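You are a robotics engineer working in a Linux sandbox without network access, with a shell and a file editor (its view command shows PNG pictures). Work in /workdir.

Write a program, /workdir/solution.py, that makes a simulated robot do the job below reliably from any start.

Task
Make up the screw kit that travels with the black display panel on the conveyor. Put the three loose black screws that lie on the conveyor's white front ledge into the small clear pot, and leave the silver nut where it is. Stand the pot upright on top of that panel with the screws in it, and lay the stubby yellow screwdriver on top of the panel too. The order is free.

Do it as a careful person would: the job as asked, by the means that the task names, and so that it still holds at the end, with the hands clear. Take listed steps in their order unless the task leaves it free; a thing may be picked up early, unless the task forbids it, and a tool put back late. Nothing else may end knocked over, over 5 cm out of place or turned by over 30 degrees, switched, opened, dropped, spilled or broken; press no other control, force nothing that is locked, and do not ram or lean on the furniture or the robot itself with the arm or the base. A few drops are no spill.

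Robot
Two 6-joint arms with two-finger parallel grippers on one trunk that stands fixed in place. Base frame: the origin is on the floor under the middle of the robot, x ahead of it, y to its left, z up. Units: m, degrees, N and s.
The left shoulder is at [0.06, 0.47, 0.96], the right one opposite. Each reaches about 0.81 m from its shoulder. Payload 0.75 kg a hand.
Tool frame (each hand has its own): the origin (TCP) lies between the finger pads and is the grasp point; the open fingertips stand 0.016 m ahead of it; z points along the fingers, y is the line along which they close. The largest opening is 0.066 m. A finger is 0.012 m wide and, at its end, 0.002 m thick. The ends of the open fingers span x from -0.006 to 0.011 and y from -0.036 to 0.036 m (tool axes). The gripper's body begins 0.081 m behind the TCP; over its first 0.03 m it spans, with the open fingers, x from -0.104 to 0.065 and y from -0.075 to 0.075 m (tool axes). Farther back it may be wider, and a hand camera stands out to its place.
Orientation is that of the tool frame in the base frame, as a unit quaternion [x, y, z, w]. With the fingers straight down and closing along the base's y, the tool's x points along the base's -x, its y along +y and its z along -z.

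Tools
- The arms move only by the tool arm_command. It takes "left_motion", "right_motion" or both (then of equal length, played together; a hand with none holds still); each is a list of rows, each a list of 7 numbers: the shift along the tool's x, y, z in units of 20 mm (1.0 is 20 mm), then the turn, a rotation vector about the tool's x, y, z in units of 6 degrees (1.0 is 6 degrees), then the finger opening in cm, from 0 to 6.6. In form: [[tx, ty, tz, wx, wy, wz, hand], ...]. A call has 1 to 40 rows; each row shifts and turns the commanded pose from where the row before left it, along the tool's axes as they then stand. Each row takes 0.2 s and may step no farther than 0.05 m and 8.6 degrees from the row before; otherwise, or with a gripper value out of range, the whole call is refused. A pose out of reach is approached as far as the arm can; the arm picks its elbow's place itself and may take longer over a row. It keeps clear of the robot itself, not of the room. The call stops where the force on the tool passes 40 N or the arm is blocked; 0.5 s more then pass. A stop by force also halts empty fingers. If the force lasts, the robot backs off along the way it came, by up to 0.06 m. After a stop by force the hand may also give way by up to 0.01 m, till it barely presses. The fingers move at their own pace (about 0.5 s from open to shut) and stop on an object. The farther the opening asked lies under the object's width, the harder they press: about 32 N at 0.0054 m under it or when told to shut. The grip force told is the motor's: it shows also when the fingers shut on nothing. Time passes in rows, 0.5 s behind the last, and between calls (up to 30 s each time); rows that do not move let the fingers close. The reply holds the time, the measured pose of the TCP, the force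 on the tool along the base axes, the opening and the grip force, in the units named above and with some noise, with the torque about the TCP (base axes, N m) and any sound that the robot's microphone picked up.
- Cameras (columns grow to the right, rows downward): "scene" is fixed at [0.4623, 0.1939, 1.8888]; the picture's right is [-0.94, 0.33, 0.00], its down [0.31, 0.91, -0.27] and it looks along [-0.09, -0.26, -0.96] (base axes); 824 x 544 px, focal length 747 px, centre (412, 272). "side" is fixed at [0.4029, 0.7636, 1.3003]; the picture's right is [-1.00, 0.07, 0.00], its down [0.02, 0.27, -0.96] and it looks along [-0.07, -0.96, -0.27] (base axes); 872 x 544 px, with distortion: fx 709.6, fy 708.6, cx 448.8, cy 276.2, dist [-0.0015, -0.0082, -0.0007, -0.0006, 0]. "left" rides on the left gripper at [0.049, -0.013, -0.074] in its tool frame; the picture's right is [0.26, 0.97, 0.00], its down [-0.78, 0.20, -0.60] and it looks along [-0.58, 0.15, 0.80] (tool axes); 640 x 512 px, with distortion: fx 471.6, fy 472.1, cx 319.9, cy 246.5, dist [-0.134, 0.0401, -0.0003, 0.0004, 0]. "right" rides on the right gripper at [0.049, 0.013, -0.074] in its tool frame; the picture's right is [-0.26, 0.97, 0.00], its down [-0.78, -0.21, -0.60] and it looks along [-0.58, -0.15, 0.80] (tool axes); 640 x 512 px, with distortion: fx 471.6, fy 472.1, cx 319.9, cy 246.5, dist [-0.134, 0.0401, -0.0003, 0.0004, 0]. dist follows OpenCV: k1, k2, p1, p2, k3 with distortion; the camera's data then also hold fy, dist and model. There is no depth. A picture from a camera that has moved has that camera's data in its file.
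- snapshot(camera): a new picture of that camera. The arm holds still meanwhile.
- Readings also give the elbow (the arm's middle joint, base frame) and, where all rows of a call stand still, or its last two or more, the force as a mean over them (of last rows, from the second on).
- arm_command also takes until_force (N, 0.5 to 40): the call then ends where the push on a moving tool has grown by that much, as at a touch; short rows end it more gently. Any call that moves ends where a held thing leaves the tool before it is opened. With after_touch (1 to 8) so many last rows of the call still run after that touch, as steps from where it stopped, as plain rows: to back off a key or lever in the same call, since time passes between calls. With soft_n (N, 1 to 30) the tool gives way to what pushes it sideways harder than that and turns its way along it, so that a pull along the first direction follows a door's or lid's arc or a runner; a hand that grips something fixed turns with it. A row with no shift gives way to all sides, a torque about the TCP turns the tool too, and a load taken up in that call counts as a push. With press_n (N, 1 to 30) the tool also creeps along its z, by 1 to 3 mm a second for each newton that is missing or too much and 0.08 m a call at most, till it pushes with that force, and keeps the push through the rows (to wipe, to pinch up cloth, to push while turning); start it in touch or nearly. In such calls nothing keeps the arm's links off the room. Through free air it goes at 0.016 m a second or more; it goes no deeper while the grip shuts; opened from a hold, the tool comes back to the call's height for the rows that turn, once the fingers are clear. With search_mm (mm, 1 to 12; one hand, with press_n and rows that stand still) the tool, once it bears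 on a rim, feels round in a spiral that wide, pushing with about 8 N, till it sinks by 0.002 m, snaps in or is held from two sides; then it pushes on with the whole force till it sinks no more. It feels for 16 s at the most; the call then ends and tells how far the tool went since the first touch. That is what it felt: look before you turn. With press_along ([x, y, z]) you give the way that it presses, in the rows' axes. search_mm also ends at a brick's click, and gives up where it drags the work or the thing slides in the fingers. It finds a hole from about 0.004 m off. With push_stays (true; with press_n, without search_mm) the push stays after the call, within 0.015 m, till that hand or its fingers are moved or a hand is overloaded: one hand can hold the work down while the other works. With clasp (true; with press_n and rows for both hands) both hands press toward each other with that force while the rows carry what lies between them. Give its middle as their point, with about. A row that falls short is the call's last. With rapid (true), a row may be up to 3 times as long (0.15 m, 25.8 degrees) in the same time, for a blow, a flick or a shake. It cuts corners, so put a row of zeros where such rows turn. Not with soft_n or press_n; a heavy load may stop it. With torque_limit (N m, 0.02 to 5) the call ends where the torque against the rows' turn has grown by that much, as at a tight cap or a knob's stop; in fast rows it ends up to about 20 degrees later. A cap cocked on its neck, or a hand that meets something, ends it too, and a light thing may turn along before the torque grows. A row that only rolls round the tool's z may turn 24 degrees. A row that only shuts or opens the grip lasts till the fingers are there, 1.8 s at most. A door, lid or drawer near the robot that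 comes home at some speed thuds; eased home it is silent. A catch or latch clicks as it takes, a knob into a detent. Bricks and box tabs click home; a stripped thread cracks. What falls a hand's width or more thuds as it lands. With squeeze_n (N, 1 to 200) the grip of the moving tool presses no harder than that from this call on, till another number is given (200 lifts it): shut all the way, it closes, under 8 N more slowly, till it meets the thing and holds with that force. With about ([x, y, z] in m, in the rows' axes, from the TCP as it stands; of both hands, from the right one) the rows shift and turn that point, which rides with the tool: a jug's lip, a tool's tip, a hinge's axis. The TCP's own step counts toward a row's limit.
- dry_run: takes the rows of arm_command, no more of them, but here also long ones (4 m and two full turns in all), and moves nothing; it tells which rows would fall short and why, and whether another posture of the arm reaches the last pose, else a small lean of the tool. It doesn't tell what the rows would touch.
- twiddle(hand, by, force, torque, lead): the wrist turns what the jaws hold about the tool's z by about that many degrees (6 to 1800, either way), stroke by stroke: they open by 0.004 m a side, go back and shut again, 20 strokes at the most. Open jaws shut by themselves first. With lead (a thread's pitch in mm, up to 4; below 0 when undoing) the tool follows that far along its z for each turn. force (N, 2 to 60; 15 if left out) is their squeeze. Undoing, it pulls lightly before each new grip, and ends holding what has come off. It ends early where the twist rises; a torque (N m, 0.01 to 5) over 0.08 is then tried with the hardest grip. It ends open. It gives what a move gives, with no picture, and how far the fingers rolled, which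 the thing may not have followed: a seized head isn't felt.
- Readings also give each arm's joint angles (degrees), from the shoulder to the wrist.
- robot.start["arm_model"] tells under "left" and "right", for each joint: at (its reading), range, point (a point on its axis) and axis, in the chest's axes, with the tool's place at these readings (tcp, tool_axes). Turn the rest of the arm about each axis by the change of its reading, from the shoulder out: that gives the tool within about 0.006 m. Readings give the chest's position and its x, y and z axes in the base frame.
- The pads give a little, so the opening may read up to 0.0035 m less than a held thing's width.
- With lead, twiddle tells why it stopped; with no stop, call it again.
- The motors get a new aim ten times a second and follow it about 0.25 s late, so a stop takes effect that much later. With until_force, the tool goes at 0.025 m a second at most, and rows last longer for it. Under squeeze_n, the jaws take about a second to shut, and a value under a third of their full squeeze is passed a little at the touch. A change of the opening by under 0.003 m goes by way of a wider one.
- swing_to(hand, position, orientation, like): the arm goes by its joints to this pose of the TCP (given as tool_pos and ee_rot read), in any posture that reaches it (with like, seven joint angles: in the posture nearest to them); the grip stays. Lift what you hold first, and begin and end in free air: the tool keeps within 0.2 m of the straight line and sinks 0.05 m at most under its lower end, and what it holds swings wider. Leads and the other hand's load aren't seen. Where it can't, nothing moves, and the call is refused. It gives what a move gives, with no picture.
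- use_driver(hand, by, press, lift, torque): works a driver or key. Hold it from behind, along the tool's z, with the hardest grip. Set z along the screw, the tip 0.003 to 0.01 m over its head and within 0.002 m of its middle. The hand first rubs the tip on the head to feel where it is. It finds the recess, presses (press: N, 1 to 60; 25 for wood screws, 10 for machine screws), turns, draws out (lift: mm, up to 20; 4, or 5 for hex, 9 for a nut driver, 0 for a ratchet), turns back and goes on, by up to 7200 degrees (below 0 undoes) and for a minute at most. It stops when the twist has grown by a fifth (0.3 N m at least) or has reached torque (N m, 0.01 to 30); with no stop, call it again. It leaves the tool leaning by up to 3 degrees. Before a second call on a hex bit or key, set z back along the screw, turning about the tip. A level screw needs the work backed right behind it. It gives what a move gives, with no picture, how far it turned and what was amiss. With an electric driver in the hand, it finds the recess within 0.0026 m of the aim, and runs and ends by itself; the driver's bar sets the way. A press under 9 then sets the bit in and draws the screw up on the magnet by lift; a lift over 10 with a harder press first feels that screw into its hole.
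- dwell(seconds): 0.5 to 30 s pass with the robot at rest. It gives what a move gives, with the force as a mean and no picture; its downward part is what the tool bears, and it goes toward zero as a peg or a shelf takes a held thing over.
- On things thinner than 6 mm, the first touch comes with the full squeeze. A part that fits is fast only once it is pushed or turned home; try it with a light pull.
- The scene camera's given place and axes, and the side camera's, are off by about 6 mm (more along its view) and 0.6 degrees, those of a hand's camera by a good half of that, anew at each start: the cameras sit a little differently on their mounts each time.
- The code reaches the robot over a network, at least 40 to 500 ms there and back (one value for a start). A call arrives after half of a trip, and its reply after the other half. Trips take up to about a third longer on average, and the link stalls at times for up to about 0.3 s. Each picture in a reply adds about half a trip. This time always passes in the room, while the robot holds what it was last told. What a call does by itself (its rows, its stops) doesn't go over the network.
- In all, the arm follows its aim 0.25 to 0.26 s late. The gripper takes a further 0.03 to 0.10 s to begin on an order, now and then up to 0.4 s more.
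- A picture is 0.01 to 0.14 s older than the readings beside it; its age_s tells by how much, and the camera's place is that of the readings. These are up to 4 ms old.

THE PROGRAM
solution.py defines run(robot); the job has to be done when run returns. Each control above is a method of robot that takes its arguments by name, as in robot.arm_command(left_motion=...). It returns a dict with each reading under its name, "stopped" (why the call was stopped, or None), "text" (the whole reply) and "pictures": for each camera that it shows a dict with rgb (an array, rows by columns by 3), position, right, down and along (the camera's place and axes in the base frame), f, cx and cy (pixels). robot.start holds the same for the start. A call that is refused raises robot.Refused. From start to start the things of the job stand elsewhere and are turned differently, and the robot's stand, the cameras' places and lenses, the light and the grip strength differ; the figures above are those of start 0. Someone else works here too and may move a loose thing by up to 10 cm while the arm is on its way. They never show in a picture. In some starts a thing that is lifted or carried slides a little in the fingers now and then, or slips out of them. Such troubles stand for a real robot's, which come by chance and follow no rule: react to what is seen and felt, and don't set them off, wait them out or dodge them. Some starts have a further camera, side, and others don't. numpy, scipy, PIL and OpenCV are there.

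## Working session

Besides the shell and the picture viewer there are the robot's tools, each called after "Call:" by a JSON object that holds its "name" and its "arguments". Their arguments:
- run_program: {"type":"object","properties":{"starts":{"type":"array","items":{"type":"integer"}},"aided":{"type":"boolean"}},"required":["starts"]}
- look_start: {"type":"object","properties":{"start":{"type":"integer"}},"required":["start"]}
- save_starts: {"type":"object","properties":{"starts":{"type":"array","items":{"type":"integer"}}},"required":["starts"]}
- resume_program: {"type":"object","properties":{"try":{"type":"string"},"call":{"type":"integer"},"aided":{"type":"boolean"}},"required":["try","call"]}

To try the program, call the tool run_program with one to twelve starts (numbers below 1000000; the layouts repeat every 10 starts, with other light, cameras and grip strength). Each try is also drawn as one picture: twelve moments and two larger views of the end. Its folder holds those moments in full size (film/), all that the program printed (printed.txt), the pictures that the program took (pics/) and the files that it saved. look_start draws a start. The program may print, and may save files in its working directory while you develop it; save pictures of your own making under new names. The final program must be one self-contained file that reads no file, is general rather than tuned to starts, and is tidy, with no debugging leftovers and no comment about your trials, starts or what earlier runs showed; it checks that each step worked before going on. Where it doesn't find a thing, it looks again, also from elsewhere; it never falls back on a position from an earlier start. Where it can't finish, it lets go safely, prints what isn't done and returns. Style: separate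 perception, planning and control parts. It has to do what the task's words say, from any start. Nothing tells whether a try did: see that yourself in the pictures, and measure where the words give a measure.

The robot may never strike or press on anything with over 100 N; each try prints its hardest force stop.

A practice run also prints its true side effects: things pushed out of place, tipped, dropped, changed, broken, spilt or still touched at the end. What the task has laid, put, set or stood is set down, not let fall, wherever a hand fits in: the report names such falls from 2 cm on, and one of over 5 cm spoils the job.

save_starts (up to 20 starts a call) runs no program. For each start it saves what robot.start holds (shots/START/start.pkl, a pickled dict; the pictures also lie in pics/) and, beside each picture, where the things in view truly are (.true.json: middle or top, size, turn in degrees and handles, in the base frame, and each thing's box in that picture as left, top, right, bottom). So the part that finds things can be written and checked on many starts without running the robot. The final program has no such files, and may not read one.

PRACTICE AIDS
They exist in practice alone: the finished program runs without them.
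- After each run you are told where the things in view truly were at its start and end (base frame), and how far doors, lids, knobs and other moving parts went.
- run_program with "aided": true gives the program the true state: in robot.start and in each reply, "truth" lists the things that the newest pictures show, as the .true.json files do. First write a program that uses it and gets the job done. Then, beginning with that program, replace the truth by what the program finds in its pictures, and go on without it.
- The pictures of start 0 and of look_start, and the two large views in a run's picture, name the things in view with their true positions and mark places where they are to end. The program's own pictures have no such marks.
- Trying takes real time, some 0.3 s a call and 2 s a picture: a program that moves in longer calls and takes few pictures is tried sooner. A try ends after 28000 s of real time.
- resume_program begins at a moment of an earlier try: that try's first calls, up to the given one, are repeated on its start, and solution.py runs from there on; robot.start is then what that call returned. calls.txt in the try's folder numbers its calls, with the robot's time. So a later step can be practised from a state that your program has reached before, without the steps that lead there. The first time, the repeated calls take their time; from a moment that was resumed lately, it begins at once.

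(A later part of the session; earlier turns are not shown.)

Call:
{"name": "run_program", "arguments": {"starts": [30,32,35,38,43,49,42,48], "aided": true}}

```text
start 30: the program ran to its end; ended at 763 s after 504 calls; force stops 0; side effects: none; picture: runs/012_start30/film.png
truly, at the start (base frame, m): black screw middle [0.373, -0.178, 0.903], turned -90.0 degrees; small pot middle [0.349, -0.094, 0.915], turned -158.0 degrees; black screw middle [0.373, -0.042, 0.903], turned -90.0 degrees; black screw middle [0.353, 0.032, 0.903], turned -90.0 degrees; display panel middle [0.562, -0.031, 1.011], turned -90.0 degrees; stubby screwdriver middle [0.357, 0.163, 0.916], turned -148.0 degrees; front panel screw middle [0.492, -0.076, 1.022], turned to 1440.0 degrees (shut 0.0, open 1440.0); conveyor roller middle [0.441, 0.46, 0.881], turned to 0.0 degrees (shut 0.0, open 360.0); conveyor roller middle [0.441, 0.511, 0.881], turned to 0.0 degrees (shut 0.0, open 360.0); conveyor roller middle [0.441, 0.41, 0.881], turned to 0.0 degrees (shut 0.0, open 360.0); conveyor roller middle [0.441, 0.562, 0.881], turned to 0.0 degrees (shut 0.0, open 360.0); conveyor roller middle [0.441, 0.359, 0.881], turned to 0.0 degrees (shut 0.0, open 360.0); steel nut middle [0.363, 0.27, 0.903], turned -90.0 degrees; conveyor roller middle [0.441, -0.149, 0.881], turned to 0.0 degrees (shut 0.0, open 360.0); conveyor roller middle [0.441, -0.098, 0.881], turned to 0.0 degrees (shut 0.0, open 360.0); conveyor roller middle [0.441, 0.613, 0.881], turned to 0.0 degrees (shut 0.0, open 360.0)
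truly, at the end (base frame, m): black screw middle [0.353, -0.04, 0.91], turned -47.0 degrees; small pot middle [0.355, -0.038, 0.915], turned -135.0 degrees; black screw middle [0.353, -0.033, 0.907], turned 113.0 degrees; black screw middle [0.356, -0.043, 0.907], turned -57.0 degrees; display panel middle [0.562, -0.031, 1.011], turned -90.0 degrees; stubby screwdriver middle [0.528, 0.091, 1.034], turned 180.0 degrees; conveyor roller middle [0.441, 0.511, 0.881], turned to 0.0 degrees (shut 0.0, open 360.0); conveyor roller middle [0.441, -0.454, 0.881], turned to 0.0 degrees (shut 0.0, open 360.0); conveyor roller middle [0.441, -0.505, 0.881], turned to 0.0 degrees (shut 0.0, open 360.0); conveyor roller middle [0.441, -0.403, 0.881], turned to 0.0 degrees (shut 0.0, open 360.0); conveyor roller middle [0.441, 0.562, 0.881], turned to 0.0 degrees (shut 0.0, open 360.0); conveyor roller middle [0.441, -0.556, 0.881], turned to -0.0 degrees (shut 0.0, open 360.0); steel nut middle [0.363, 0.27, 0.903], turned -90.0 degrees; conveyor roller middle [0.441, -0.352, 0.881], turned to 0.0 degrees (shut 0.0, open 360.0); conveyor roller middle [0.441, 0.613, 0.881], turned to 0.0 degrees (shut 0.0, open 360.0); conveyor roller middle [0.441, -0.606, 0.881], turned to -0.0 degrees (shut 0.0, open 360.0)
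truly, parts that move: front panel screw turns from 0 (shut) to 1440 (open) degrees: 1440 at the start, 1440 to 1440 on the way, 1440 at the end; conveyor roller turns from 0 (shut) to 360 (open) degrees: 0 at the start, 0 to 0 on the way, 0 at the end; conveyor roller turns from 0 (shut) to 360 (open) degrees: 0 at the start, 0 to 0 on the way, 0 at the end; conveyor roller turns from 0 (shut) to 360 (open) degrees: 0 at the start, 0 to 0 on the way, 0 at the end; conveyor roller turns from 0 (shut) to 360 (open) degrees: 0 at the start, 0 to 0 on the way, 0 at the end; conveyor roller turns from 0 (shut) to 360 (open) degrees: 0 at the start, 0 to 0 on the way, 0 at the end; conveyor roller turns from 0 (shut) to 360 (open) degrees: 0 at the start, 0 to 0 on the way, 0 at the end; conveyor roller turns from 0 (shut) to 360 (open) degrees: 0 at the start, 0 to 0 on the way, 0 at the end
Setback: TEST DROP at [0.3577 0.1169 1.0736]
Setback: TEST DROP at [ 0.3432 -0.1195  0.9651]
Not done: the pot is not on the panel

start 32: the program ran to its end; ended at 398 s after 240 calls; force stops 0; side effects: none; picture: runs/012_start32/film.png
truly, at the start (base frame, m): black screw middle [0.323, -0.078, 0.903], turned -90.0 degrees; small pot middle [0.332, -0.027, 0.915], turned -175.0 degrees; black screw middle [0.323, 0.058, 0.903], turned -90.0 degrees; black screw middle [0.303, 0.132, 0.903], turned -90.0 degrees; display panel middle [0.512, 0.069, 1.011], turned -90.0 degrees; stubby screwdriver middle [0.306, 0.263, 0.916], turned -148.0 degrees; front panel screw middle [0.442, 0.024, 1.022], turned to 1440.0 degrees (shut 0.0, open 1440.0); conveyor roller middle [0.391, -0.456, 0.881], turned to -0.0 degrees (shut 0.0, open 360.0); conveyor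 roller middle [0.391, -0.506, 0.881], turned to -0.0 degrees (shut 0.0, open 360.0); conveyor roller middle [0.391, -0.405, 0.881], turned to 0.0 degrees (shut 0.0, open 360.0); conveyor roller middle [0.391, -0.557, 0.881], turned to -0.0 degrees (shut 0.0, open 360.0); conveyor roller middle [0.391, 0.205, 0.881], turned to 0.0 degrees (shut 0.0, open 360.0); steel nut middle [0.313, 0.37, 0.903], turned -90.0 degrees; conveyor roller middle [0.391, 0.256, 0.881], turned to 0.0 degrees (shut 0.0, open 360.0); conveyor roller middle [0.391, -0.354, 0.881], turned to 0.0 degrees (shut 0.0, open 360.0); conveyor roller middle [0.391, 0.154, 0.881], turned to 0.0 degrees (shut 0.0, open 360.0)
truly, at the end (base frame, m): black screw middle [0.483, 0.121, 1.032], turned 115.0 degrees; small pot middle [0.483, 0.12, 1.035], turned -168.0 degrees; black screw middle [0.479, 0.122, 1.027], turned -32.0 degrees; black screw middle [0.486, 0.119, 1.027], turned -27.0 degrees; display panel middle [0.512, 0.069, 1.011], turned -90.0 degrees; stubby screwdriver middle [0.494, 0.204, 1.036], turned 178.0 degrees; steel nut middle [0.313, 0.37, 0.903], turned -90.0 degrees; conveyor roller middle [0.391, 0.459, 0.881], turned to 0.0 degrees (shut 0.0, open 360.0); conveyor roller middle [0.391, -0.456, 0.881], turned to -0.0 degrees (shut 0.0, open 360.0); conveyor roller middle [0.391, 0.51, 0.881], turned to 0.0 degrees (shut 0.0, open 360.0); conveyor roller middle [0.391, -0.506, 0.881], turned to -0.0 degrees (shut 0.0, open 360.0); conveyor roller middle [0.391, 0.408, 0.881], turned to 0.0 degrees (shut 0.0, open 360.0); conveyor roller middle [0.391, -0.405, 0.881], turned to 0.0 degrees (shut 0.0, open 360.0); conveyor roller middle [0.391, -0.557, 0.881], turned to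 -0.0 degrees (shut 0.0, open 360.0); conveyor roller middle [0.391, 0.56, 0.881], turned to 0.0 degrees (shut 0.0, open 360.0); conveyor roller middle [0.391, 0.357, 0.881], turned to 0.0 degrees (shut 0.0, open 360.0)
truly, parts that move: front panel screw turns from 0 (shut) to 1440 (open) degrees: 1440 at the start, 1440 to 1440 on the way, 1440 at the end; conveyor roller turns from 0 (shut) to 360 (open) degrees: -0 at the start, -0 to -0 on the way, -0 at the end; conveyor roller turns from 0 (shut) to 360 (open) degrees: -0 at the start, -0 to -0 on the way, -0 at the end; conveyor roller turns from 0 (shut) to 360 (open) degrees: 0 at the start, 0 to 0 on the way, 0 at the end; conveyor roller turns from 0 (shut) to 360 (open) degrees: -0 at the start, -0 to -0 on the way, -0 at the end; conveyor roller turns from 0 (shut) to 360 (open) degrees: 0 at the start, 0 to 0 on the way, -0 at the end; conveyor roller turns from 0 (shut) to 360 (open) degrees: 0 at the start, 0 to 0 on the way, 0 at the end; conveyor roller turns from 0 (shut) to 360 (open) degrees: 0 at the start, 0 to 0 on the way, 0 at the end
Setback: TEST DROP at [0.3059 0.2002 1.0715]
Setback: TEST DROP at [ 0.3019 -0.0209  0.965 ]
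Setback: TEST DROP at [0.3804 0.115  1.0631]
Done: the pot with the screws and the screwdriver are on the panel

start 35: the program ran to its end; ended at 465 s after 279 calls; force stops 0; side effects: parts pot tipped; parts pot was dropped, not set down; small pot was let fall 15 cm into its place; picture: runs/012_start35/film.png
truly, at the start (base frame, m): black screw middle [0.373, -0.078, 0.903], turned -90.0 degrees; small pot middle [0.363, 0.006, 0.915], turned 40.0 degrees; black screw middle [0.373, 0.058, 0.903], turned -90.0 degrees; black screw middle [0.353, 0.132, 0.903], turned -90.0 degrees; display panel middle [0.562, 0.069, 1.011], turned -90.0 degrees; stubby screwdriver middle [0.339, 0.258, 0.916], turned -151.0 degrees; front panel screw middle [0.492, 0.024, 1.022], turned to 1440.0 degrees (shut 0.0, open 1440.0); conveyor roller middle [0.441, -0.456, 0.881], turned to -0.0 degrees (shut 0.0, open 360.0); conveyor roller middle [0.441, -0.506, 0.881], turned to -0.0 degrees (shut 0.0, open 360.0); conveyor roller middle [0.441, -0.405, 0.881], turned to 0.0 degrees (shut 0.0, open 360.0); conveyor roller middle [0.441, -0.557, 0.881], turned to -0.0 degrees (shut 0.0, open 360.0); conveyor roller middle [0.441, 0.205, 0.881], turned to 0.0 degrees (shut 0.0, open 360.0); conveyor roller middle [0.441, 0.154, 0.881], turned to 0.0 degrees (shut 0.0, open 360.0); conveyor roller middle [0.441, -0.354, 0.881], turned to 0.0 degrees (shut 0.0, open 360.0); conveyor roller middle [0.441, 0.256, 0.881], turned to 0.0 degrees (shut 0.0, open 360.0); steel nut middle [0.363, 0.37, 0.903], turned -90.0 degrees
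truly, at the end (base frame, m): black screw middle [0.406, 0.161, 0.91], turned 29.0 degrees; small pot middle [0.41, 0.158, 0.917], turned 89.0 degrees; black screw middle [0.414, 0.159, 0.914], turned 169.0 degrees; black screw middle [0.354, 0.152, 0.904], turned -109.0 degrees; display panel middle [0.562, 0.071, 1.011], turned -90.0 degrees; stubby screwdriver middle [0.551, 0.237, 1.036], turned -173.0 degrees; steel nut middle [0.363, 0.37, 0.903], turned -90.0 degrees; conveyor roller middle [0.441, 0.459, 0.881], turned to 0.0 degrees (shut 0.0, open 360.0); conveyor roller middle [0.441, -0.456, 0.881], turned to -0.0 degrees (shut 0.0, open 360.0); conveyor roller middle [0.441, 0.408, 0.881], turned to 0.0 degrees (shut 0.0, open 360.0); conveyor roller middle [0.441, -0.506, 0.881], turned to -0.0 degrees (shut 0.0, open 360.0); conveyor roller middle [0.441, -0.405, 0.881], turned to 0.0 degrees (shut 0.0, open 360.0); conveyor roller middle [0.441, -0.557, 0.881], turned to -0.0 degrees (shut 0.0, open 360.0); conveyor roller middle [0.441, 0.357, 0.881], turned to 0.0 degrees (shut 0.0, open 360.0); conveyor roller middle [0.441, -0.354, 0.881], turned to 0.0 degrees (shut 0.0, open 360.0); conveyor roller middle [0.441, -0.608, 0.881], turned to -0.0 degrees (shut 0.0, open 360.0)
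truly, parts that move: front panel screw turns from 0 (shut) to 1440 (open) degrees: 1440 at the start, 1440 to 1440 on the way, 1440 at the end; conveyor roller turns from 0 (shut) to 360 (open) degrees: -0 at the start, -0 to -0 on the way, -0 at the end; conveyor roller turns from 0 (shut) to 360 (open) degrees: -0 at the start, -0 to -0 on the way, -0 at the end; conveyor roller turns from 0 (shut) to 360 (open) degrees: 0 at the start, 0 to 0 on the way, 0 at the end; conveyor roller turns from 0 (shut) to 360 (open) degrees: -0 at the start, -0 to -0 on the way, -0 at the end; conveyor roller turns from 0 (shut) to 360 (open) degrees: 0 at the start, -5.6 to 0 on the way, -5.6 at the end; conveyor roller turns from 0 (shut) to 360 (open) degrees: 0 at the start, -5.6 to 0 on the way, -5.6 at the end; conveyor roller turns from 0 (shut) to 360 (open) degrees: 0 at the start, 0 to 0 on the way, 0 at the end
Setback: the screwdriver is not seen where it was
Setback: TEST DROP at [0.3571 0.2385 1.0671]
Setback: TEST DROP at [0.3424 0.0196 0.9665]
Setback: TEST DROP at [0.4899 0.1525 1.0668]
Setback: the left hand does not get to where it is sent
Not done: the pot is not on the panel

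start 38: the program ran to its end; ended at 95 s after 48 calls; force stops 8, the hardest at 60 N; side effects: pallet was pushed out of place; stubby screwdriver was dropped, not set down; picture: runs/012_start38/film.png
truly, at the start (base frame, m): black screw middle [0.323, -0.078, 0.903], turned -90.0 degrees; small pot middle [0.303, -0.029, 0.915], turned 135.0 degrees; black screw middle [0.323, 0.058, 0.903], turned -90.0 degrees; black screw middle [0.303, 0.132, 0.903], turned -90.0 degrees; display panel middle [0.512, 0.069, 1.011], turned -90.0 degrees; stubby screwdriver middle [0.294, 0.232, 0.916], turned 30.0 degrees; front panel screw middle [0.442, 0.024, 1.022], turned to 1440.0 degrees (shut 0.0, open 1440.0); conveyor roller middle [0.391, -0.1, 0.881], turned to 0.0 degrees (shut 0.0, open 360.0); conveyor roller middle [0.391, -0.049, 0.881], turned to 0.0 degrees (shut 0.0, open 360.0); conveyor roller middle [0.391, 0.154, 0.881], turned to 0.0 degrees (shut 0.0, open 360.0); conveyor roller middle [0.391, -0.151, 0.881], turned to 0.0 degrees (shut 0.0, open 360.0); conveyor roller middle [0.391, 0.103, 0.881], turned to 0.0 degrees (shut 0.0, open 360.0); conveyor roller middle [0.391, 0.205, 0.881], turned to 0.0 degrees (shut 0.0, open 360.0); conveyor roller middle [0.391, 0.052, 0.881], turned to 0.0 degrees (shut 0.0, open 360.0); conveyor roller middle [0.391, 0.002, 0.881], turned to 0.0 degrees (shut 0.0, open 360.0); conveyor roller middle [0.391, -0.202, 0.881], turned to 0.0 degrees (shut 0.0, open 360.0)
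truly, at the end (base frame, m): black screw middle [0.323, -0.078, 0.903], turned -90.0 degrees; small pot middle [0.303, -0.029, 0.915], turned 135.0 degrees; black screw middle [0.323, 0.058, 0.903], turned -90.0 degrees; black screw middle [0.303, 0.132, 0.903], turned -90.0 degrees; display panel middle [0.511, -0.012, 1.011], turned -89.0 degrees; stubby screwdriver middle [0.358, 0.264, 0.916], turned 81.0 degrees; conveyor roller middle [0.633, 0.256, 0.881], turned to 0.0 degrees (shut 0.0, open 360.0); conveyor roller middle [0.391, 0.306, 0.881], turned to 0.0 degrees (shut 0.0, open 360.0); conveyor roller middle [0.391, 0.256, 0.881], turned to 0.0 degrees (shut 0.0, open 360.0); steel nut middle [0.313, 0.37, 0.903], turned -90.0 degrees; conveyor roller middle [0.391, -0.456, 0.881], turned to -0.0 degrees (shut 0.0, open 360.0); conveyor roller middle [0.391, -0.506, 0.881], turned to -0.0 degrees (shut 0.0, open 360.0); conveyor roller middle [0.391, -0.405, 0.881], turned to 0.0 degrees (shut 0.0, open 360.0); conveyor roller middle [0.391, -0.557, 0.881], turned to -0.0 degrees (shut 0.0, open 360.0); conveyor roller middle [0.391, -0.354, 0.881], turned to 0.0 degrees (shut 0.0, open 360.0); conveyor roller middle [0.391, -0.608, 0.881], turned to -0.0 degrees (shut 0.0, open 360.0)
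truly, parts that move: front panel screw turns from 0 (shut) to 1440 (open) degrees: 1440 at the start, 1440 to 1440 on the way, 1440 at the end; conveyor roller turns from 0 (shut) to 360 (open) degrees: 0 at the start, 0 to 0 on the way, 0 at the end; conveyor roller turns from 0 (shut) to 360 (open) degrees: 0 at the start, 0 to 0 on the way, 0 at the end; conveyor roller turns from 0 (shut) to 360 (open) degrees: 0 at the start, -0.3 to 298.6 on the way, 298.6 at the end; conveyor roller turns from 0 (shut) to 360 (open) degrees: 0 at the start, 0 to 0 on the way, 0 at the end; conveyor roller turns from 0 (shut) to 360 (open) degrees: 0 at the start, -0.3 to 0 on the way, -0.3 at the end; conveyor roller turns from 0 (shut) to 360 (open) degrees: 0 at the start, 0 to 0 on the way, 0 at the end; conveyor roller turns from 0 (shut) to 360 (open) degrees: 0 at the start, -0.3 to 0 on the way, -0.3 at the end
stop); the commanded pose is now the measured one
Setback: the left arm was stopped in row 5 (left hand): the force on the tool passed its limit at 44 N (the readings are from after the stop); the commanded pose is now the measured one
Setback: the left arm was stopped in row 5 (left hand): the force on the tool passed its limit at 60 N (the readings are from after the stop); the commanded pose is now the measured one
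Setback: the left arm was stopped in row 5 (left hand): the force on the tool passed its limit at 59 N (the readings are from after the stop); the commanded pose is now the measured one
Setback: the left arm was stopped in row 5 (left hand): the force on the tool passed its limit at 56 N (the readings are from after the stop); the commanded pose is now the measured one
Setback: the left arm was stopped in row 5 (left hand): the force on the tool passed its limit at 52 N (the readings are from after the stop); the commanded pose is now the measured one
Setback: the left arm was stopped in row 5 (left hand): the force on the tool passed its limit at 51 N (the readings are from after the stop); the commanded pose is now the measured one
Setback: a pose is beyond a joint's range
Setback: a pose is beyond a joint's range
Setback: a pose is beyond a joint's range
Setback: a pose is beyond a joint's range
Setback: a pose is beyond a joint's range
Setback: a pose is beyond a joint's range
Setback: a pose is beyond a joint's range
Setback: a pose is beyond a joint's range
Setback: a pose is beyond a joint's range
Setback: a pose is beyond a joint's range
Setback: a pose is beyond a joint's range
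Setback: a pose is beyond a joint's range
Setback: a pose is beyond a joint's range
Setback: a pose is beyond a joint's range
Setback: a pose is beyond a joint's range
Setback: a pose is beyond a joint's range
Setback: a pose is beyond a joint's range
Setback: a pose is beyond a joint's range
Setback: a pose is beyond a joint's range
Setback: a pose is beyond a joint's range
Setback: a pose is beyond a joint's range
Setback: a pose is beyond a joint's range
Setback: a pose is beyond a joint's range
Setback: a pose is beyond a joint's range
Setback: a pose is beyond a joint's range
Setback: a pose is beyond a joint's range
Setback: a pose is beyond a joint's range
Setback: a pose is beyond a joint's range
Setback: a pose is beyond a joint's range
Not done: the screwdriver is not on the panel; the pot is not on the panel; only 0 of 3 screws were seen in the pot

start 43: the program ran to its end; ended at 358 s after 228 calls; force stops 0; side effects: small pot was let fall 2 cm into its place; picture: runs/012_start43/film.png
truly, at the start (base frame, m): black screw middle [0.323, -0.128, 0.903], turned -90.0 degrees; small pot middle [0.305, -0.071, 0.915], turned -46.0 degrees; black screw middle [0.323, 0.008, 0.903], turned -90.0 degrees; black screw middle [0.303, 0.082, 0.903], turned -90.0 degrees; display panel middle [0.512, 0.019, 1.011], turned -90.0 degrees; stubby screwdriver middle [0.314, 0.254, 0.916], turned -155.0 degrees; front panel screw middle [0.442, -0.026, 1.022], turned to 1440.0 degrees (shut 0.0, open 1440.0); conveyor roller middle [0.391, -0.15, 0.881], turned to 0.0 degrees (shut 0.0, open 360.0); conveyor roller middle [0.391, -0.099, 0.881], turned to 0.0 degrees (shut 0.0, open 360.0); conveyor roller middle [0.391, 0.155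, 0.881], turned to 0.0 degrees (shut 0.0, open 360.0); conveyor roller middle [0.391, 0.104, 0.881], turned to 0.0 degrees (shut 0.0, open 360.0); conveyor roller middle [0.391, -0.201, 0.881], turned to 0.0 degrees (shut 0.0, open 360.0); conveyor roller middle [0.391, -0.048, 0.881], turned to 0.0 degrees (shut 0.0, open 360.0); conveyor roller middle [0.391, 0.206, 0.881], turned to 0.0 degrees (shut 0.0, open 360.0); conveyor roller middle [0.391, 0.053, 0.881], turned to 0.0 degrees (shut 0.0, open 360.0); steel nut middle [0.313, 0.32, 0.903], turned -90.0 degrees
truly, at the end (base frame, m): black screw middle [0.446, 0.065, 1.027], turned 127.0 degrees; small pot middle [0.444, 0.069, 1.035], turned -19.0 degrees; black screw middle [0.444, 0.068, 1.032], turned 0.0 degrees; black screw middle [0.442, 0.074, 1.027], turned -81.0 degrees; display panel middle [0.512, 0.013, 1.011], turned -90.0 degrees; stubby screwdriver middle [0.478, 0.154, 1.036], turned 171.0 degrees; conveyor roller middle [0.391, -0.455, 0.881], turned to 0.0 degrees (shut 0.0, open 360.0); steel nut middle [0.313, 0.32, 0.903], turned -90.0 degrees; conveyor roller middle [0.391, -0.506, 0.881], turned to -0.0 degrees (shut 0.0, open 360.0); conveyor roller middle [0.391, 0.46, 0.881], turned to 0.0 degrees (shut 0.0, open 360.0); conveyor roller middle [0.391, -0.404, 0.881], turned to 0.0 degrees (shut 0.0, open 360.0); conveyor roller middle [0.391, 0.51, 0.881], turned to 0.0 degrees (shut 0.0, open 360.0); conveyor roller middle [0.391, 0.409, 0.881], turned to 0.0 degrees (shut 0.0, open 360.0); conveyor roller middle [0.391, -0.556, 0.881], turned to -0.0 degrees (shut 0.0, open 360.0); conveyor roller middle [0.391, 0.561, 0.881], turned to 0.0 degrees (shut 0.0, open 360.0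); conveyor roller middle [0.391, -0.353, 0.881], turned to 0.0 degrees (shut 0.0, open 360.0)
truly, parts that move: front panel screw turns from 0 (shut) to 1440 (open) degrees: 1440 at the start, 1440 to 1440 on the way, 1440 at the end; conveyor roller turns from 0 (shut) to 360 (open) degrees: 0 at the start, 0 to 0 on the way, 0 at the end; conveyor roller turns from 0 (shut) to 360 (open) degrees: 0 at the start, 0 to 22 on the way, 22 at the end; conveyor roller turns from 0 (shut) to 360 (open) degrees: 0 at the start, 0 to 20.9 on the way, 20.9 at the end; conveyor roller turns from 0 (shut) to 360 (open) degrees: 0 at the start, 0 to 21.7 on the way, 21.7 at the end; conveyor roller turns from 0 (shut) to 360 (open) degrees: 0 at the start, 0 to 0 on the way, 0 at the end; conveyor roller turns from 0 (shut) to 360 (open) degrees: 0 at the start, 0 to 22 on the way, 22 at the end; conveyor roller turns from 0 (shut) to 360 (open) degrees: 0 at the start, 0 to 0 on the way, 0 at the end
Setback: TEST DROP at [0.304  0.1571 1.0687]
Setback: TEST DROP at [ 0.2922 -0.0432  0.9669]
Setback: the right hand does not get to where it is sent
Setback: TEST DROP at [0.4836 0.066  1.0658]
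Done: the pot with the screws and the screwdriver are on the panel

start 49: the program ran to its end; ended at 97 s after 48 calls; force stops 0; side effects: stubby screwdriver was dropped, not set down; stubby screwdriver was let fall 8 cm into its place; picture: runs/012_start49/film.png
truly, at the start (base frame, m): black screw middle [0.323, -0.178, 0.903], turned -90.0 degrees; small pot middle [0.306, -0.095, 0.915], turned 26.0 degrees; black screw middle [0.323, -0.042, 0.903], turned -90.0 degrees; black screw middle [0.303, 0.032, 0.903], turned -90.0 degrees; display panel middle [0.512, -0.031, 1.011], turned -90.0 degrees; stubby screwdriver middle [0.283, 0.133, 0.916], turned -126.0 degrees; front panel screw middle [0.442, -0.076, 1.022], turned to 1440.0 degrees (shut 0.0, open 1440.0); conveyor roller middle [0.391, 0.46, 0.881], turned to 0.0 degrees (shut 0.0, open 360.0); conveyor roller middle [0.391, 0.511, 0.881], turned to 0.0 degrees (shut 0.0, open 360.0); conveyor roller middle [0.391, -0.2, 0.881], turned to 0.0 degrees (shut 0.0, open 360.0); conveyor roller middle [0.391, -0.149, 0.881], turned to 0.0 degrees (shut 0.0, open 360.0); conveyor roller middle [0.391, 0.41, 0.881], turned to 0.0 degrees (shut 0.0, open 360.0); conveyor roller middle [0.391, -0.251, 0.881], turned to 0.0 degrees (shut 0.0, open 360.0); conveyor roller middle [0.391, 0.562, 0.881], turned to 0.0 degrees (shut 0.0, open 360.0); conveyor roller middle [0.391, -0.098, 0.881], turned to 0.0 degrees (shut 0.0, open 360.0); conveyor roller middle [0.391, 0.359, 0.881], turned to 0.0 degrees (shut 0.0, open 360.0)
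truly, at the end (base frame, m): black screw middle [0.323, -0.178, 0.903], turned -90.0 degrees; small pot middle [0.306, -0.095, 0.915], turned 26.0 degrees; black screw middle [0.323, -0.042, 0.903], turned -90.0 degrees; black screw middle [0.303, 0.032, 0.903], turned -90.0 degrees; display panel middle [0.512, -0.031, 1.011], turned -90.0 degrees; stubby screwdriver middle [0.34, 0.126, 0.91], turned -73.0 degrees; conveyor roller middle [0.391, -0.454, 0.881], turned to 0.0 degrees (shut 0.0, open 360.0); conveyor roller middle [0.391, -0.505, 0.881], turned to 0.0 degrees (shut 0.0, open 360.0); conveyor roller middle [0.391, -0.403, 0.881], turned to 0.0 degrees (shut 0.0, open 360.0); conveyor roller middle [0.391, -0.556, 0.881], turned to -0.0 degrees (shut 0.0, open 360.0); conveyor roller middle [0.391, -0.352, 0.881], turned to 0.0 degrees (shut 0.0, open 360.0); conveyor roller middle [0.391, -0.606, 0.881], turned to -0.0 degrees (shut 0.0, open 360.0); conveyor roller middle [0.391, -0.657, 0.881], turned to -0.0 degrees (shut 0.0, open 360.0); conveyor roller middle [0.391, -0.708, 0.881], turned to -0.0 degrees (shut 0.0, open 360.0); conveyor roller middle [0.391, -0.759, 0.881], turned to -0.0 degrees (shut 0.0, open 360.0); conveyor roller middle [0.633, -0.454, 0.881], turned to 0.0 degrees (shut 0.0, open 360.0)
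truly, parts that move: front panel screw turns from 0 (shut) to 1440 (open) degrees: 1440 at the start, 1440 to 1440 on the way, 1440 at the end; conveyor roller turns from 0 (shut) to 360 (open) degrees: 0 at the start, 0 to 0 on the way, 0 at the end; conveyor roller turns from 0 (shut) to 360 (open) degrees: 0 at the start, 0 to 0 on the way, 0 at the end; conveyor roller turns from 0 (shut) to 360 (open) degrees: 0 at the start, 0 to 0 on the way, 0 at the end; conveyor roller turns from 0 (shut) to 360 (open) degrees: 0 at the start, 0 to 0 on the way, 0 at the end; conveyor roller turns from 0 (shut) to 360 (open) degrees: 0 at the start, 0 to 0 on the way, 0 at the end; conveyor roller turns from 0 (shut) to 360 (open) degrees: 0 at the start, 0 to 0 on the way, 0 at the end; conveyor roller turns from 0 (shut) to 360 (open) degrees: 0 at the start, 0 to 0 on the way, 0 at the end
Setback: TEST DROP at [0.4535 0.1083 1.0667]
Setback: a pose is beyond a joint's range
Setback: a pose is beyond a joint's range
Setback: a pose is beyond a joint's range
Setback: a pose is beyond a joint's range
Setback: a pose is beyond a joint's range
Setback: a pose is beyond a joint's range
Setback: a pose is beyond a joint's range
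Setback: a pose is beyond a joint's range
Setback: a pose is beyond a joint's range
Setback: a pose is beyond a joint's range
Setback: a pose is beyond a joint's range
Setback: a pose is beyond a joint's range
Setback: a pose is beyond a joint's range
Setback: a pose is beyond a joint's range
Setback: a pose is beyond a joint's range
Setback: a pose is beyond a joint's range
Setback: a pose is beyond a joint's range
Setback: a pose is beyond a joint's range
Setback: a pose is beyond a joint's range
Setback: a pose is beyond a joint's range
Setback: a pose is beyond a joint's range
Setback: a pose is beyond a joint's range
Setback: a pose is beyond a joint's range
Setback: a pose is beyond a joint's range
Setback: a pose is beyond a joint's range
Setback: a pose is beyond a joint's range
Setback: a pose is beyond a joint's range
Setback: a pose is beyond a joint's range
Setback: a pose is beyond a joint's range
Setback: a pose is beyond a joint's range
Setback: a pose is beyond a joint's range
Setback: a pose is beyond a joint's range
Setback: a pose is beyond a joint's range
Setback: a pose is beyond a joint's range
Setback: a pose is beyond a joint's range
Setback: a pose is beyond a joint's range
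Setback: a pose is beyond a joint's range
Setback: a pose is beyond a joint's range
Setback: a pose is beyond a joint's range
Setback: a pose is beyond a joint's range
Setback: a pose is beyond a joint's range
Setback: a pose is beyond a joint's range
Setback: a pose is beyond a joint's range
Setback: a pose is beyond a joint's range
Not done: the screwdriver is not on the panel; the pot is not on the panel; only 0 of 3 screws were seen in the pot

start 42: the program ran to its end; ended at 453 s after 271 calls; force stops 0; side effects: stubby screwdriver was let fall 2 cm into its place; picture: runs/012_start42/film.png
truly, at the start (base frame, m): black screw middle [0.323, -0.078, 0.903], turned -90.0 degrees; small pot middle [0.332, -0.027, 0.915], turned -175.0 degrees; black screw middle [0.323, 0.058, 0.903], turned -90.0 degrees; black screw middle [0.303, 0.132, 0.903], turned -90.0 degrees; display panel middle [0.512, 0.069, 1.011], turned -90.0 degrees; stubby screwdriver middle [0.306, 0.263, 0.916], turned -148.0 degrees; conveyor roller middle [0.391, -0.456, 0.881], turned to -0.0 degrees (shut 0.0, open 360.0); conveyor roller middle [0.391, -0.506, 0.881], turned to -0.0 degrees (shut 0.0, open 360.0); conveyor roller middle [0.391, -0.405, 0.881], turned to 0.0 degrees (shut 0.0, open 360.0); conveyor roller middle [0.391, -0.557, 0.881], turned to -0.0 degrees (shut 0.0, open 360.0); conveyor roller middle [0.391, 0.205, 0.881], turned to 0.0 degrees (shut 0.0, open 360.0); conveyor roller middle [0.391, 0.256, 0.881], turned to 0.0 degrees (shut 0.0, open 360.0); steel nut middle [0.313, 0.37, 0.903], turned -90.0 degrees; conveyor roller middle [0.391, 0.154, 0.881], turned to 0.0 degrees (shut 0.0, open 360.0); conveyor roller middle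 [0.391, -0.354, 0.881], turned to 0.0 degrees (shut 0.0, open 360.0); conveyor roller middle [0.391, -0.608, 0.881], turned to -0.0 degrees (shut 0.0, open 360.0)
truly, at the end (base frame, m): black screw middle [0.494, 0.143, 1.027], turned -66.0 degrees; small pot middle [0.495, 0.138, 1.035], turned -161.0 degrees; black screw middle [0.497, 0.14, 1.03], turned -46.0 degrees; black screw middle [0.498, 0.133, 1.027], turned -41.0 degrees; display panel middle [0.513, 0.077, 1.011], turned -91.0 degrees; stubby screwdriver middle [0.432, 0.218, 1.036], turned -170.0 degrees; steel nut middle [0.313, 0.37, 0.903], turned -90.0 degrees; conveyor roller middle [0.391, -0.456, 0.881], turned to -0.0 degrees (shut 0.0, open 360.0); conveyor roller middle [0.391, 0.459, 0.881], turned to 0.0 degrees (shut 0.0, open 360.0); conveyor roller middle [0.391, -0.506, 0.881], turned to -0.0 degrees (shut 0.0, open 360.0); conveyor roller middle [0.391, 0.51, 0.881], turned to 0.0 degrees (shut 0.0, open 360.0); conveyor roller middle [0.391, 0.408, 0.881], turned to 0.0 degrees (shut 0.0, open 360.0); conveyor roller middle [0.391, -0.405, 0.881], turned to 0.0 degrees (shut 0.0, open 360.0); conveyor roller middle [0.391, -0.557, 0.881], turned to -0.0 degrees (shut 0.0, open 360.0); conveyor roller middle [0.391, 0.56, 0.881], turned to 0.0 degrees (shut 0.0, open 360.0); conveyor roller middle [0.391, 0.357, 0.881], turned to 0.0 degrees (shut 0.0, open 360.0)
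truly, parts that move: conveyor roller turns from 0 (shut) to 360 (open) degrees: -0 at the start, -0 to -0 on the way, -0 at the end; conveyor roller turns from 0 (shut) to 360 (open) degrees: -0 at the start, -0 to -0 on the way, -0 at the end; conveyor roller turns from 0 (shut) to 360 (open) degrees: 0 at the start, 0 to 0 on the way, 0 at the end; conveyor roller turns from 0 (shut) to 360 (open) degrees: -0 at the start, -0 to -0 on the way, -0 at the end; conveyor roller turns from 0 (shut) to 360 (open) degrees: 0 at the start, -34.4 to 0 on the way, -34.4 at the end; conveyor roller turns from 0 (shut) to 360 (open) degrees: 0 at the start, 0 to 0 on the way, 0 at the end; conveyor roller turns from 0 (shut) to 360 (open) degrees: 0 at the start, -35.3 to 0 on the way, -35.3 at the end; conveyor roller turns from 0 (shut) to 360 (open) degrees: 0 at the start, 0 to 0 on the way, 0 at the end
Setback: TEST DROP at [0.5284 0.2106 1.0667]
Setback: TEST DROP at [ 0.3006 -0.0198  0.9669]
Setback: TEST DROP at [0.3889 0.1247 1.0652]
Setback: the left hand does not get to where it is sent
Done: the pot with the screws and the screwdriver are on the panel

start 48: the program ran to its end; ended at 423 s after 268 calls; force stops 0; side effects: none; picture: runs/012_start48/film.png
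truly, at the start (base frame, m): black screw middle [0.323, -0.078, 0.903], turned -90.0 degrees; small pot middle [0.303, -0.029, 0.915], turned 135.0 degrees; black screw middle [0.323, 0.058, 0.903], turned -90.0 degrees; black screw middle [0.303, 0.132, 0.903], turned -90.0 degrees; display panel middle [0.512, 0.069, 1.011], turned -90.0 degrees; stubby screwdriver middle [0.294, 0.232, 0.916], turned 30.0 degrees; front panel screw middle [0.442, 0.024, 1.022], turned to 1440.0 degrees (shut 0.0, open 1440.0); conveyor roller middle [0.391, -0.456, 0.881], turned to -0.0 degrees (shut 0.0, open 360.0); conveyor roller middle [0.391, -0.506, 0.881], turned to -0.0 degrees (shut 0.0, open 360.0); conveyor roller middle [0.391, -0.405, 0.881], turned to 0.0 degrees (shut 0.0, open 360.0); conveyor roller middle [0.391, -0.557, 0.881], turned to -0.0 degrees (shut 0.0, open 360.0); conveyor roller middle [0.391, -0.354, 0.881], turned to 0.0 degrees (shut 0.0, open 360.0); conveyor roller middle [0.391, 0.154, 0.881], turned to 0.0 degrees (shut 0.0, open 360.0); conveyor roller middle [0.391, 0.103, 0.881], turned to 0.0 degrees (shut 0.0, open 360.0); conveyor roller middle [0.391, -0.608, 0.881], turned to -0.0 degrees (shut 0.0, open 360.0); conveyor roller middle [0.391, 0.205, 0.881], turned to 0.0 degrees (shut 0.0, open 360.0)
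truly, at the end (base frame, m): black screw middle [0.506, 0.12, 1.027], turned -68.0 degrees; small pot middle [0.502, 0.124, 1.035], turned 176.0 degrees; black screw middle [0.502, 0.129, 1.027], turned 89.0 degrees; black screw middle [0.504, 0.125, 1.032], turned 51.0 degrees; display panel middle [0.512, 0.068, 1.011], turned -90.0 degrees; stubby screwdriver middle [0.53, 0.21, 1.036], turned -2.0 degrees; steel nut middle [0.313, 0.37, 0.903], turned -90.0 degrees; conveyor roller middle [0.391, -0.456, 0.881], turned to -0.0 degrees (shut 0.0, open 360.0); conveyor roller middle [0.391, 0.459, 0.881], turned to 0.0 degrees (shut 0.0, open 360.0); conveyor roller middle [0.391, -0.506, 0.881], turned to -0.0 degrees (shut 0.0, open 360.0); conveyor roller middle [0.391, 0.51, 0.881], turned to 0.0 degrees (shut 0.0, open 360.0); conveyor roller middle [0.391, -0.405, 0.881], turned to 0.0 degrees (shut 0.0, open 360.0); conveyor roller middle [0.391, 0.408, 0.881], turned to 0.0 degrees (shut 0.0, open 360.0); conveyor roller middle [0.391, -0.557, 0.881], turned to -0.0 degrees (shut 0.0, open 360.0); conveyor roller middle [0.391, 0.56, 0.881], turned to 0.0 degrees (shut 0.0, open 360.0); conveyor roller middle [0.391, -0.354, 0.881], turned to 0.0 degrees (shut 0.0, open 360.0)
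truly, parts that move: front panel screw turns from 0 (shut) to 1440 (open) degrees: 1440 at the start, 1440 to 1440 on the way, 1440 at the end; conveyor roller turns from 0 (shut) to 360 (open) degrees: -0 at the start, -0 to -0 on the way, -0 at the end; conveyor roller turns from 0 (shut) to 360 (open) degrees: -0 at the start, -0 to -0 on the way, -0 at the end; conveyor roller turns from 0 (shut) to 360 (open) degrees: 0 at the start, 0 to 0 on the way, 0 at the end; conveyor roller turns from 0 (shut) to 360 (open) degrees: -0 at the start, -0 to -0 on the way, -0 at the end; conveyor roller turns from 0 (shut) to 360 (open) degrees: 0 at the start, 0 to 0 on the way, 0 at the end; conveyor roller turns from 0 (shut) to 360 (open) degrees: 0 at the start, -0.2 to 4 on the way, 4 at the end; conveyor roller turns from 0 (shut) to 360 (open) degrees: 0 at the start, -0.2 to 4 on the way, 4 at the end
Setback: TEST DROP at [0.3099 0.2114 1.07  ]
Setback: TEST DROP at [ 0.2864 -0.038   0.9635]
Setback: TEST DROP at [0.3225 0.1304 1.0718]
Done: the pot with the screws and the screwdriver are on the panel
```

```bash
cd /workdir/runs; sed -n 8,62p 012_start38/trace.txt | grep -v "^#  pic" | cut -c1-210
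```

```text
~  l t=20.5 to [0.288 0.47  0.985] by [  29.8   -1.7 -115.3] err [-0.8  2.5 -1.9] F [0.  0.6 6.4] gap 0.066
~    _s2 tcp [0.289  0.4953 0.9843] F [-7.9 -3.3 -3.5] gap 0.066
~  l t=24.9 to [0.288 0.5   0.985] by [ 1.  27.5  2.3] err [ 1.  -4.7 -0.7] F [-7.9 -3.3 -3.5] gap 0.066
~    _s2 tcp [0.2762 0.4935 1.096 ] F [ 0.9  1.3 -8.8] gap 0.066
~  l t=28.4 to [0.2761 0.4938 1.1   ] by [-13.2  -1.5 115.4] err [ 0.1 -0.3 -4. ] F [ 0.9  1.3 -8.8] gap 0.066
~    _s2 tcp [0.2591 0.4708 1.1007] F [8.  0.6 4.5] gap 0.066
~  l t=32.5 to [0.2599 0.47   1.1   ] by [-16.3 -23.5   4. ] err [-0.8  0.8  0.7] F [8.  0.6 4.5] gap 0.066
> choose_hand (.) -> (left, ([0.12 att[27. 12.  0.] [0.2676 0.2164 0.9211]], [1.67 att[357.  12.   0.] [0.4885 0.2103 1.0421]])) 
~    _s2 tcp [0.2807 0.2209 0.9913] F [-6.7 10.6 -3.1] gap 0.066
~  l t=36.2 to [0.2799 0.2227 0.9901] by [  21.1 -248.  -110.1] err [ 0.8 -1.8  1.2] F [-6.7 10.6 -3.1] gap 0.066
> look_closer (left, screwdriver[0.2707 0.218  0.9165]@27/f0.9000, att[27. 12.  0.]) -> screwdriver[0.2576 0.2159 0.9165]@27/f0.9000 (screwdriver[0.2576 0.2159 0.9165]@27/f0.9000, pot[ 0.2906 -0.0345  0.9231]@0
~    _s2 tcp [0.2562 0.2129 0.9584] F [ 2.2 -2.   6.3] gap 0.054
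~  l t=40.0 to [0.2544 0.2143 0.9571] by [-24.3  -5.6 -34.8] err [ 1.8 -1.4  1.3] F [ 2.2 -2.   6.3] gap 0.054
~    _s2 tcp [0.2543 0.2146 0.9546] F [ 6.4 -8.8  2.2] gap 0.054
~  l t=41.4 to [0.2544 0.2143 0.9571] by [-1.8  1.4 -1.3] err [-0.1  0.3 -2.5] F [ 6.4 -8.8  2.2] gap 0.054
> see (left) -> screwdriver[0.2602 0.2168 0.9165]@27/f0.9000 
~    _s2 tcp [0.2565 0.2146 0.9577] F [-6.3  9.9 -3.8] gap 0.054
~  l t=43.0 to [0.2571 0.2152 0.9571] by [4.7 1.5 1.7] err [-0.6 -0.6  0.6] F [-6.3  9.9 -3.8] gap 0.054
> see (left) -> screwdriver[0.2602 0.2171 0.9165]@28/f0.9000 
~    _s2 tcp [0.2568 0.2156 0.9227] F [-0.8 -1.9  6.5] gap 0.054
~  l t=45.4 to [0.2571 0.2155 0.9211] by [  2.2   1.6 -37.2] err [-0.3  0.1  1.6] F [-0.8 -1.9  6.5] gap 0.054
~    _s2 tcp [0.2569 0.2161 0.922 ] F [-2.   1.   5.5] gap 0.0349
> grip (screwdriver[0.2576 0.2159 0.9165]@27/f0.9000, att[27. 12.  0.]) -> screwdriver[0.2602 0.2171 0.9165]@28/f0.9000 
> take (screwdriver[0.2707 0.218  0.9165]@27/f0.9000, patch[0.512  0.2101 1.021 ]) -> (left, screwdriver[0.2602 0.2171 0.9165]@28/f0.9000, [0.16 att[27. 12.  0.] [0.2569 0.2161 0.922 ]], [1.69 att[357.  12.   0
~    _s2 tcp [0.2568 0.2165 0.9652] F [  0.3  -0.9 -10.2] gap 0.0349
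~  l t=48.3 to [0.2569 0.2161 0.97  ] by [ 0.  0. 48.] err [-0.1  0.4 -4.8] F [  0.3  -0.9 -10.2] gap 0.0349
~    _s2 tcp [0.3061 0.2102 0.9683] F [-8.3 10.3 -5.3] gap 0.0349
~  l t=50.0 to [0.3068 0.2103 0.97  ] by [50.  -6.2  4.8] err [-0.7 -0.1 -1.7] F [-8.3 10.3 -5.3] gap 0.0349
~    _s2 tcp [0.3079 0.212  1.0725] F [-0.4  0.3 -8.8] gap 0.0349
~  l t=52.0 to [0.3068 0.2103 1.071 ] by [  0.7   0.1 102.7] err [1.1 1.7 1.5] F [-0.4  0.3 -8.8] gap 0.0349
~    _s2 tcp [0.4104 0.2097 1.0706] F [-11.7   9.4  -8.1] gap 0.0399
~    _s2 tcp [0.4118 0.2092 1.0713] F [-12.    9.2  -6.3] gap 0.0
Setback: TEST DROP at [0.4118 0.2092 1.0713]
~    _s2 tcp [0.3292 0.1701 1.1004] F [-0.1  1.4 -8.2] gap 0.0
~  l t=57.0 to [0.4068 0.2129 1.1   ] by [-5.   3.7 28.7] err [-77.6 -42.8   0.4] F [-0.1  1.4 -8.2] gap 0.0
~    _s2 tcp [0.1235 0.3815 1.0931] F [ 1.8 -7.1  6.7] gap 0.066
~  l t=60.5 to [0.2599 0.47   1.1   ] by [-69.3 299.9  -0.4] err [-136.4  -88.5   -6.9] F [ 1.8 -7.1  6.7] gap 0.066
> map_scene () -> None (screwdriver[0.3602 0.2361 0.9165]@83/f0.9000, pot[ 0.3036 -0.0323  0.9232]@0/f0.9000, screw[0.3056 0.1311 0.9035]@166/f0.9000, screw[ 0.3241 -0.0789  0.9035]@15/f0.9000, screw[0.3243 0.0
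> choose_hand (.) -> (left, ([11.92 att[ 73.  42. -24.] [0.3523 0.2284 0.9235]], [2.43 att[388.  42. -24.] [0.481  0.2102 1.0445]])) 
~    _s2 tcp [0.4307 0.5512 0.9996] F [-12.5   0.7  -1.2] gap 0.066
~  l t=69.3 to [0.3245 0.2214 0.9842] by [ 201.  -160.3 -108.6] err [106.2 329.8  15.4] F [-12.5   0.7  -1.2] gap 0.066
#  TEXT 72.1 ['the left wrist leant on something, up to 31 N', 'stops so far: 1', 'stopped in row 11 (left hand): the arm was blocked (hand on something outside); the commanded pose is now the measured one']
Setback: the left arm was stopped in row 11 (left hand): the arm was blocked (hand on something outside); the commanded pose is now the measured one
#  TEXT 74.6 ['stops so far: 2, the hardest at 47 N', 'stopped in row 8 (left hand): the force on the tool passed its limit at 47 N (the readings are from after the stop); the commanded pose is now the measured
Setback: the left arm was stopped in row 8 (left hand): the force on the tool passed its limit at 47 N (the readings are from after the stop); the commanded pose is now the measured one
#  TEXT 76.2 ['stops so far: 3, the hardest at 47 N', 'stopped in row 4 (left hand): the arm was blocked (hand on something outside); the commanded pose is now the measured one']
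Setback: the left arm was stopped in row 4 (left hand): the arm was blocked (hand on something outside); the commanded pose is now the measured one
#  TEXT 77.7 ['stops so far: 4, the hardest at 47 N', 'stopped in row 4 (left hand): the arm was blocked (hand on something outside); the commanded pose is now the measured one']
Setback: the left arm was stopped in row 4 (left hand): the arm was blocked (hand on something outside); the commanded pose is now the measured one
```

```bash
cd /workdir/runs; grep -n -m1 -B12 "beyond a joint" 012_start49/trace.txt | grep -v "#  pic" | cut -c1-230; echo; grep -n "take (pot\|choose_hand" 012_start30/trace.txt | tail -12 | cut -c1-260
```

```text
56-~  l t=68.7 to [0.2601 0.47   1.1   ] by [-130.3  375.5  -24.9] err [ 107.8 -439.2   69.5] F [-2.8 11.2 -4.1] gap 0.066
58-> map_scene () -> None (screwdriver[0.3274 0.1475 0.9165]@-72/f0.9000, pot[ 0.3023 -0.0987  0.9304]@0/f0.9000, screw[0.2993 0.028  0.9035]@168/f0.9000, screw[ 0.3168 -0.1825  0.9035]@14/f0.9000, screw[ 0.3174 -0.0462  0.9035]@-
59-> choose_hand (.) -> (left, ([1.51 att[-67.  36.   4.] [0.3258 0.151  0.9174]], [3.21 att[-67.  36.   4.] [0.4864 0.1295 1.0384]])) 
60-~    _s2 tcp [0.1199 0.428  0.9863] F [ 6.8 -1.2  6.6] gap 0.066
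61-~  l t=77.4 to [0.2601 0.47   1.1   ] by [-108.6  441.1  -63.6] err [-140.2  -42.  -113.7] F [ 6.8 -1.2  6.6] gap 0.066
62-~    _s2 tcp [0.1615 0.4719 1.0265] F [ 0.1 -4.3 -8. ] gap 0.066
63-~  l t=82.8 to [0.2601 0.47   1.1   ] by [140.4  42.  114.1] err [-98.6   1.9 -73.5] F [ 0.1 -4.3 -8. ] gap 0.066
64-~    _s2 tcp [0.1916 0.7779 1.6433] F [ -7.  -14.7 -22. ] gap 0.066
65-~  l t=92.7 to [0.3152 0.1644 0.9864] by [ 153.7 -307.5  -40.1] err [-123.6  613.5  656.9] F [ -7.  -14.7 -22. ] gap 0.066
66-~    _s2 tcp [0.2357 0.8713 1.621 ] F [0.8 4.1 3.3] gap 0.066
67-~  l t=96.8 to [0.3152 0.1644 0.9864] by [ 123.6 -613.5 -656.9] err [-79.5 706.9 634.6] F [0.8 4.1 3.3] gap 0.066
68:Setback: a pose is beyond a joint's range

751:> choose_hand (.) -> (None, None) 
752:> take (pot[ 0.3518 -0.0374  0.9235]@0/f0.9000, patch[0.56  0.07  1.021]) -> None 
753:> choose_hand (.) -> (right, ([0.03 att[356.   6.   0.] [ 0.349  -0.0373  0.9182]], [0.20 att[356.   6.   0.] [ 0.3552 -0.0398  0.9182]])) 
776:> take (pot[ 0.3518 -0.0374  0.9235]@0/f0.9000, patch[0.358 0.    0.9  ]) -> (right, pot[ 0.3582 -0.0401  0.9278]@0/f0.9000, [0.07 att[365.   6.   0.] [ 0.3551 -0.0405  0.9183]], [0.20 att[365.   6.   0.] [ 0.3552 -0.0403  0.9183]]) 
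800:> choose_hand (.) -> (None, None) 
801:> take (pot[ 0.3538 -0.0373  0.9229]@0/f0.9000, patch[0.56  0.07  1.021]) -> None 
802:> choose_hand (.) -> (right, ([0.03 att[356.   6.   0.] [ 0.351  -0.0371  0.9176]], [0.20 att[356.   6.   0.] [ 0.3552 -0.0398  0.9176]])) 
817:> take (pot[ 0.3538 -0.0373  0.9229]@0/f0.9000, patch[0.358 0.    0.9  ]) -> (right, pot[ 0.3597 -0.0396  0.9276]@0/f0.9000, [0.07 att[365.   6.   0.] [ 0.3564 -0.0408  0.9241]], [0.20 att[365.   6.   0.] [ 0.3552 -0.0402  0.9241]]) 
843:> choose_hand (.) -> (None, None) 
844:> take (pot[ 0.354  -0.0376  0.9234]@0/f0.9000, patch[0.56  0.07  1.021]) -> None 
845:> choose_hand (.) -> (right, ([0.03 att[356.   6.   0.] [ 0.3512 -0.0374  0.918 ]], [0.20 att[356.   6.   0.] [ 0.3552 -0.0398  0.918 ]])) 
862:> take (pot[ 0.354  -0.0376  0.9234]@0/f0.9000, patch[0.358 0.    0.9  ]) -> (right, pot[ 0.3602 -0.0409  0.9283]@0/f0.9000, [0.07 att[365.   6.   0.] [ 0.3573 -0.0416  0.9208]], [0.20 att[365.   6.   0.] [ 0.3552 -0.0402  0.9208]]) 
```

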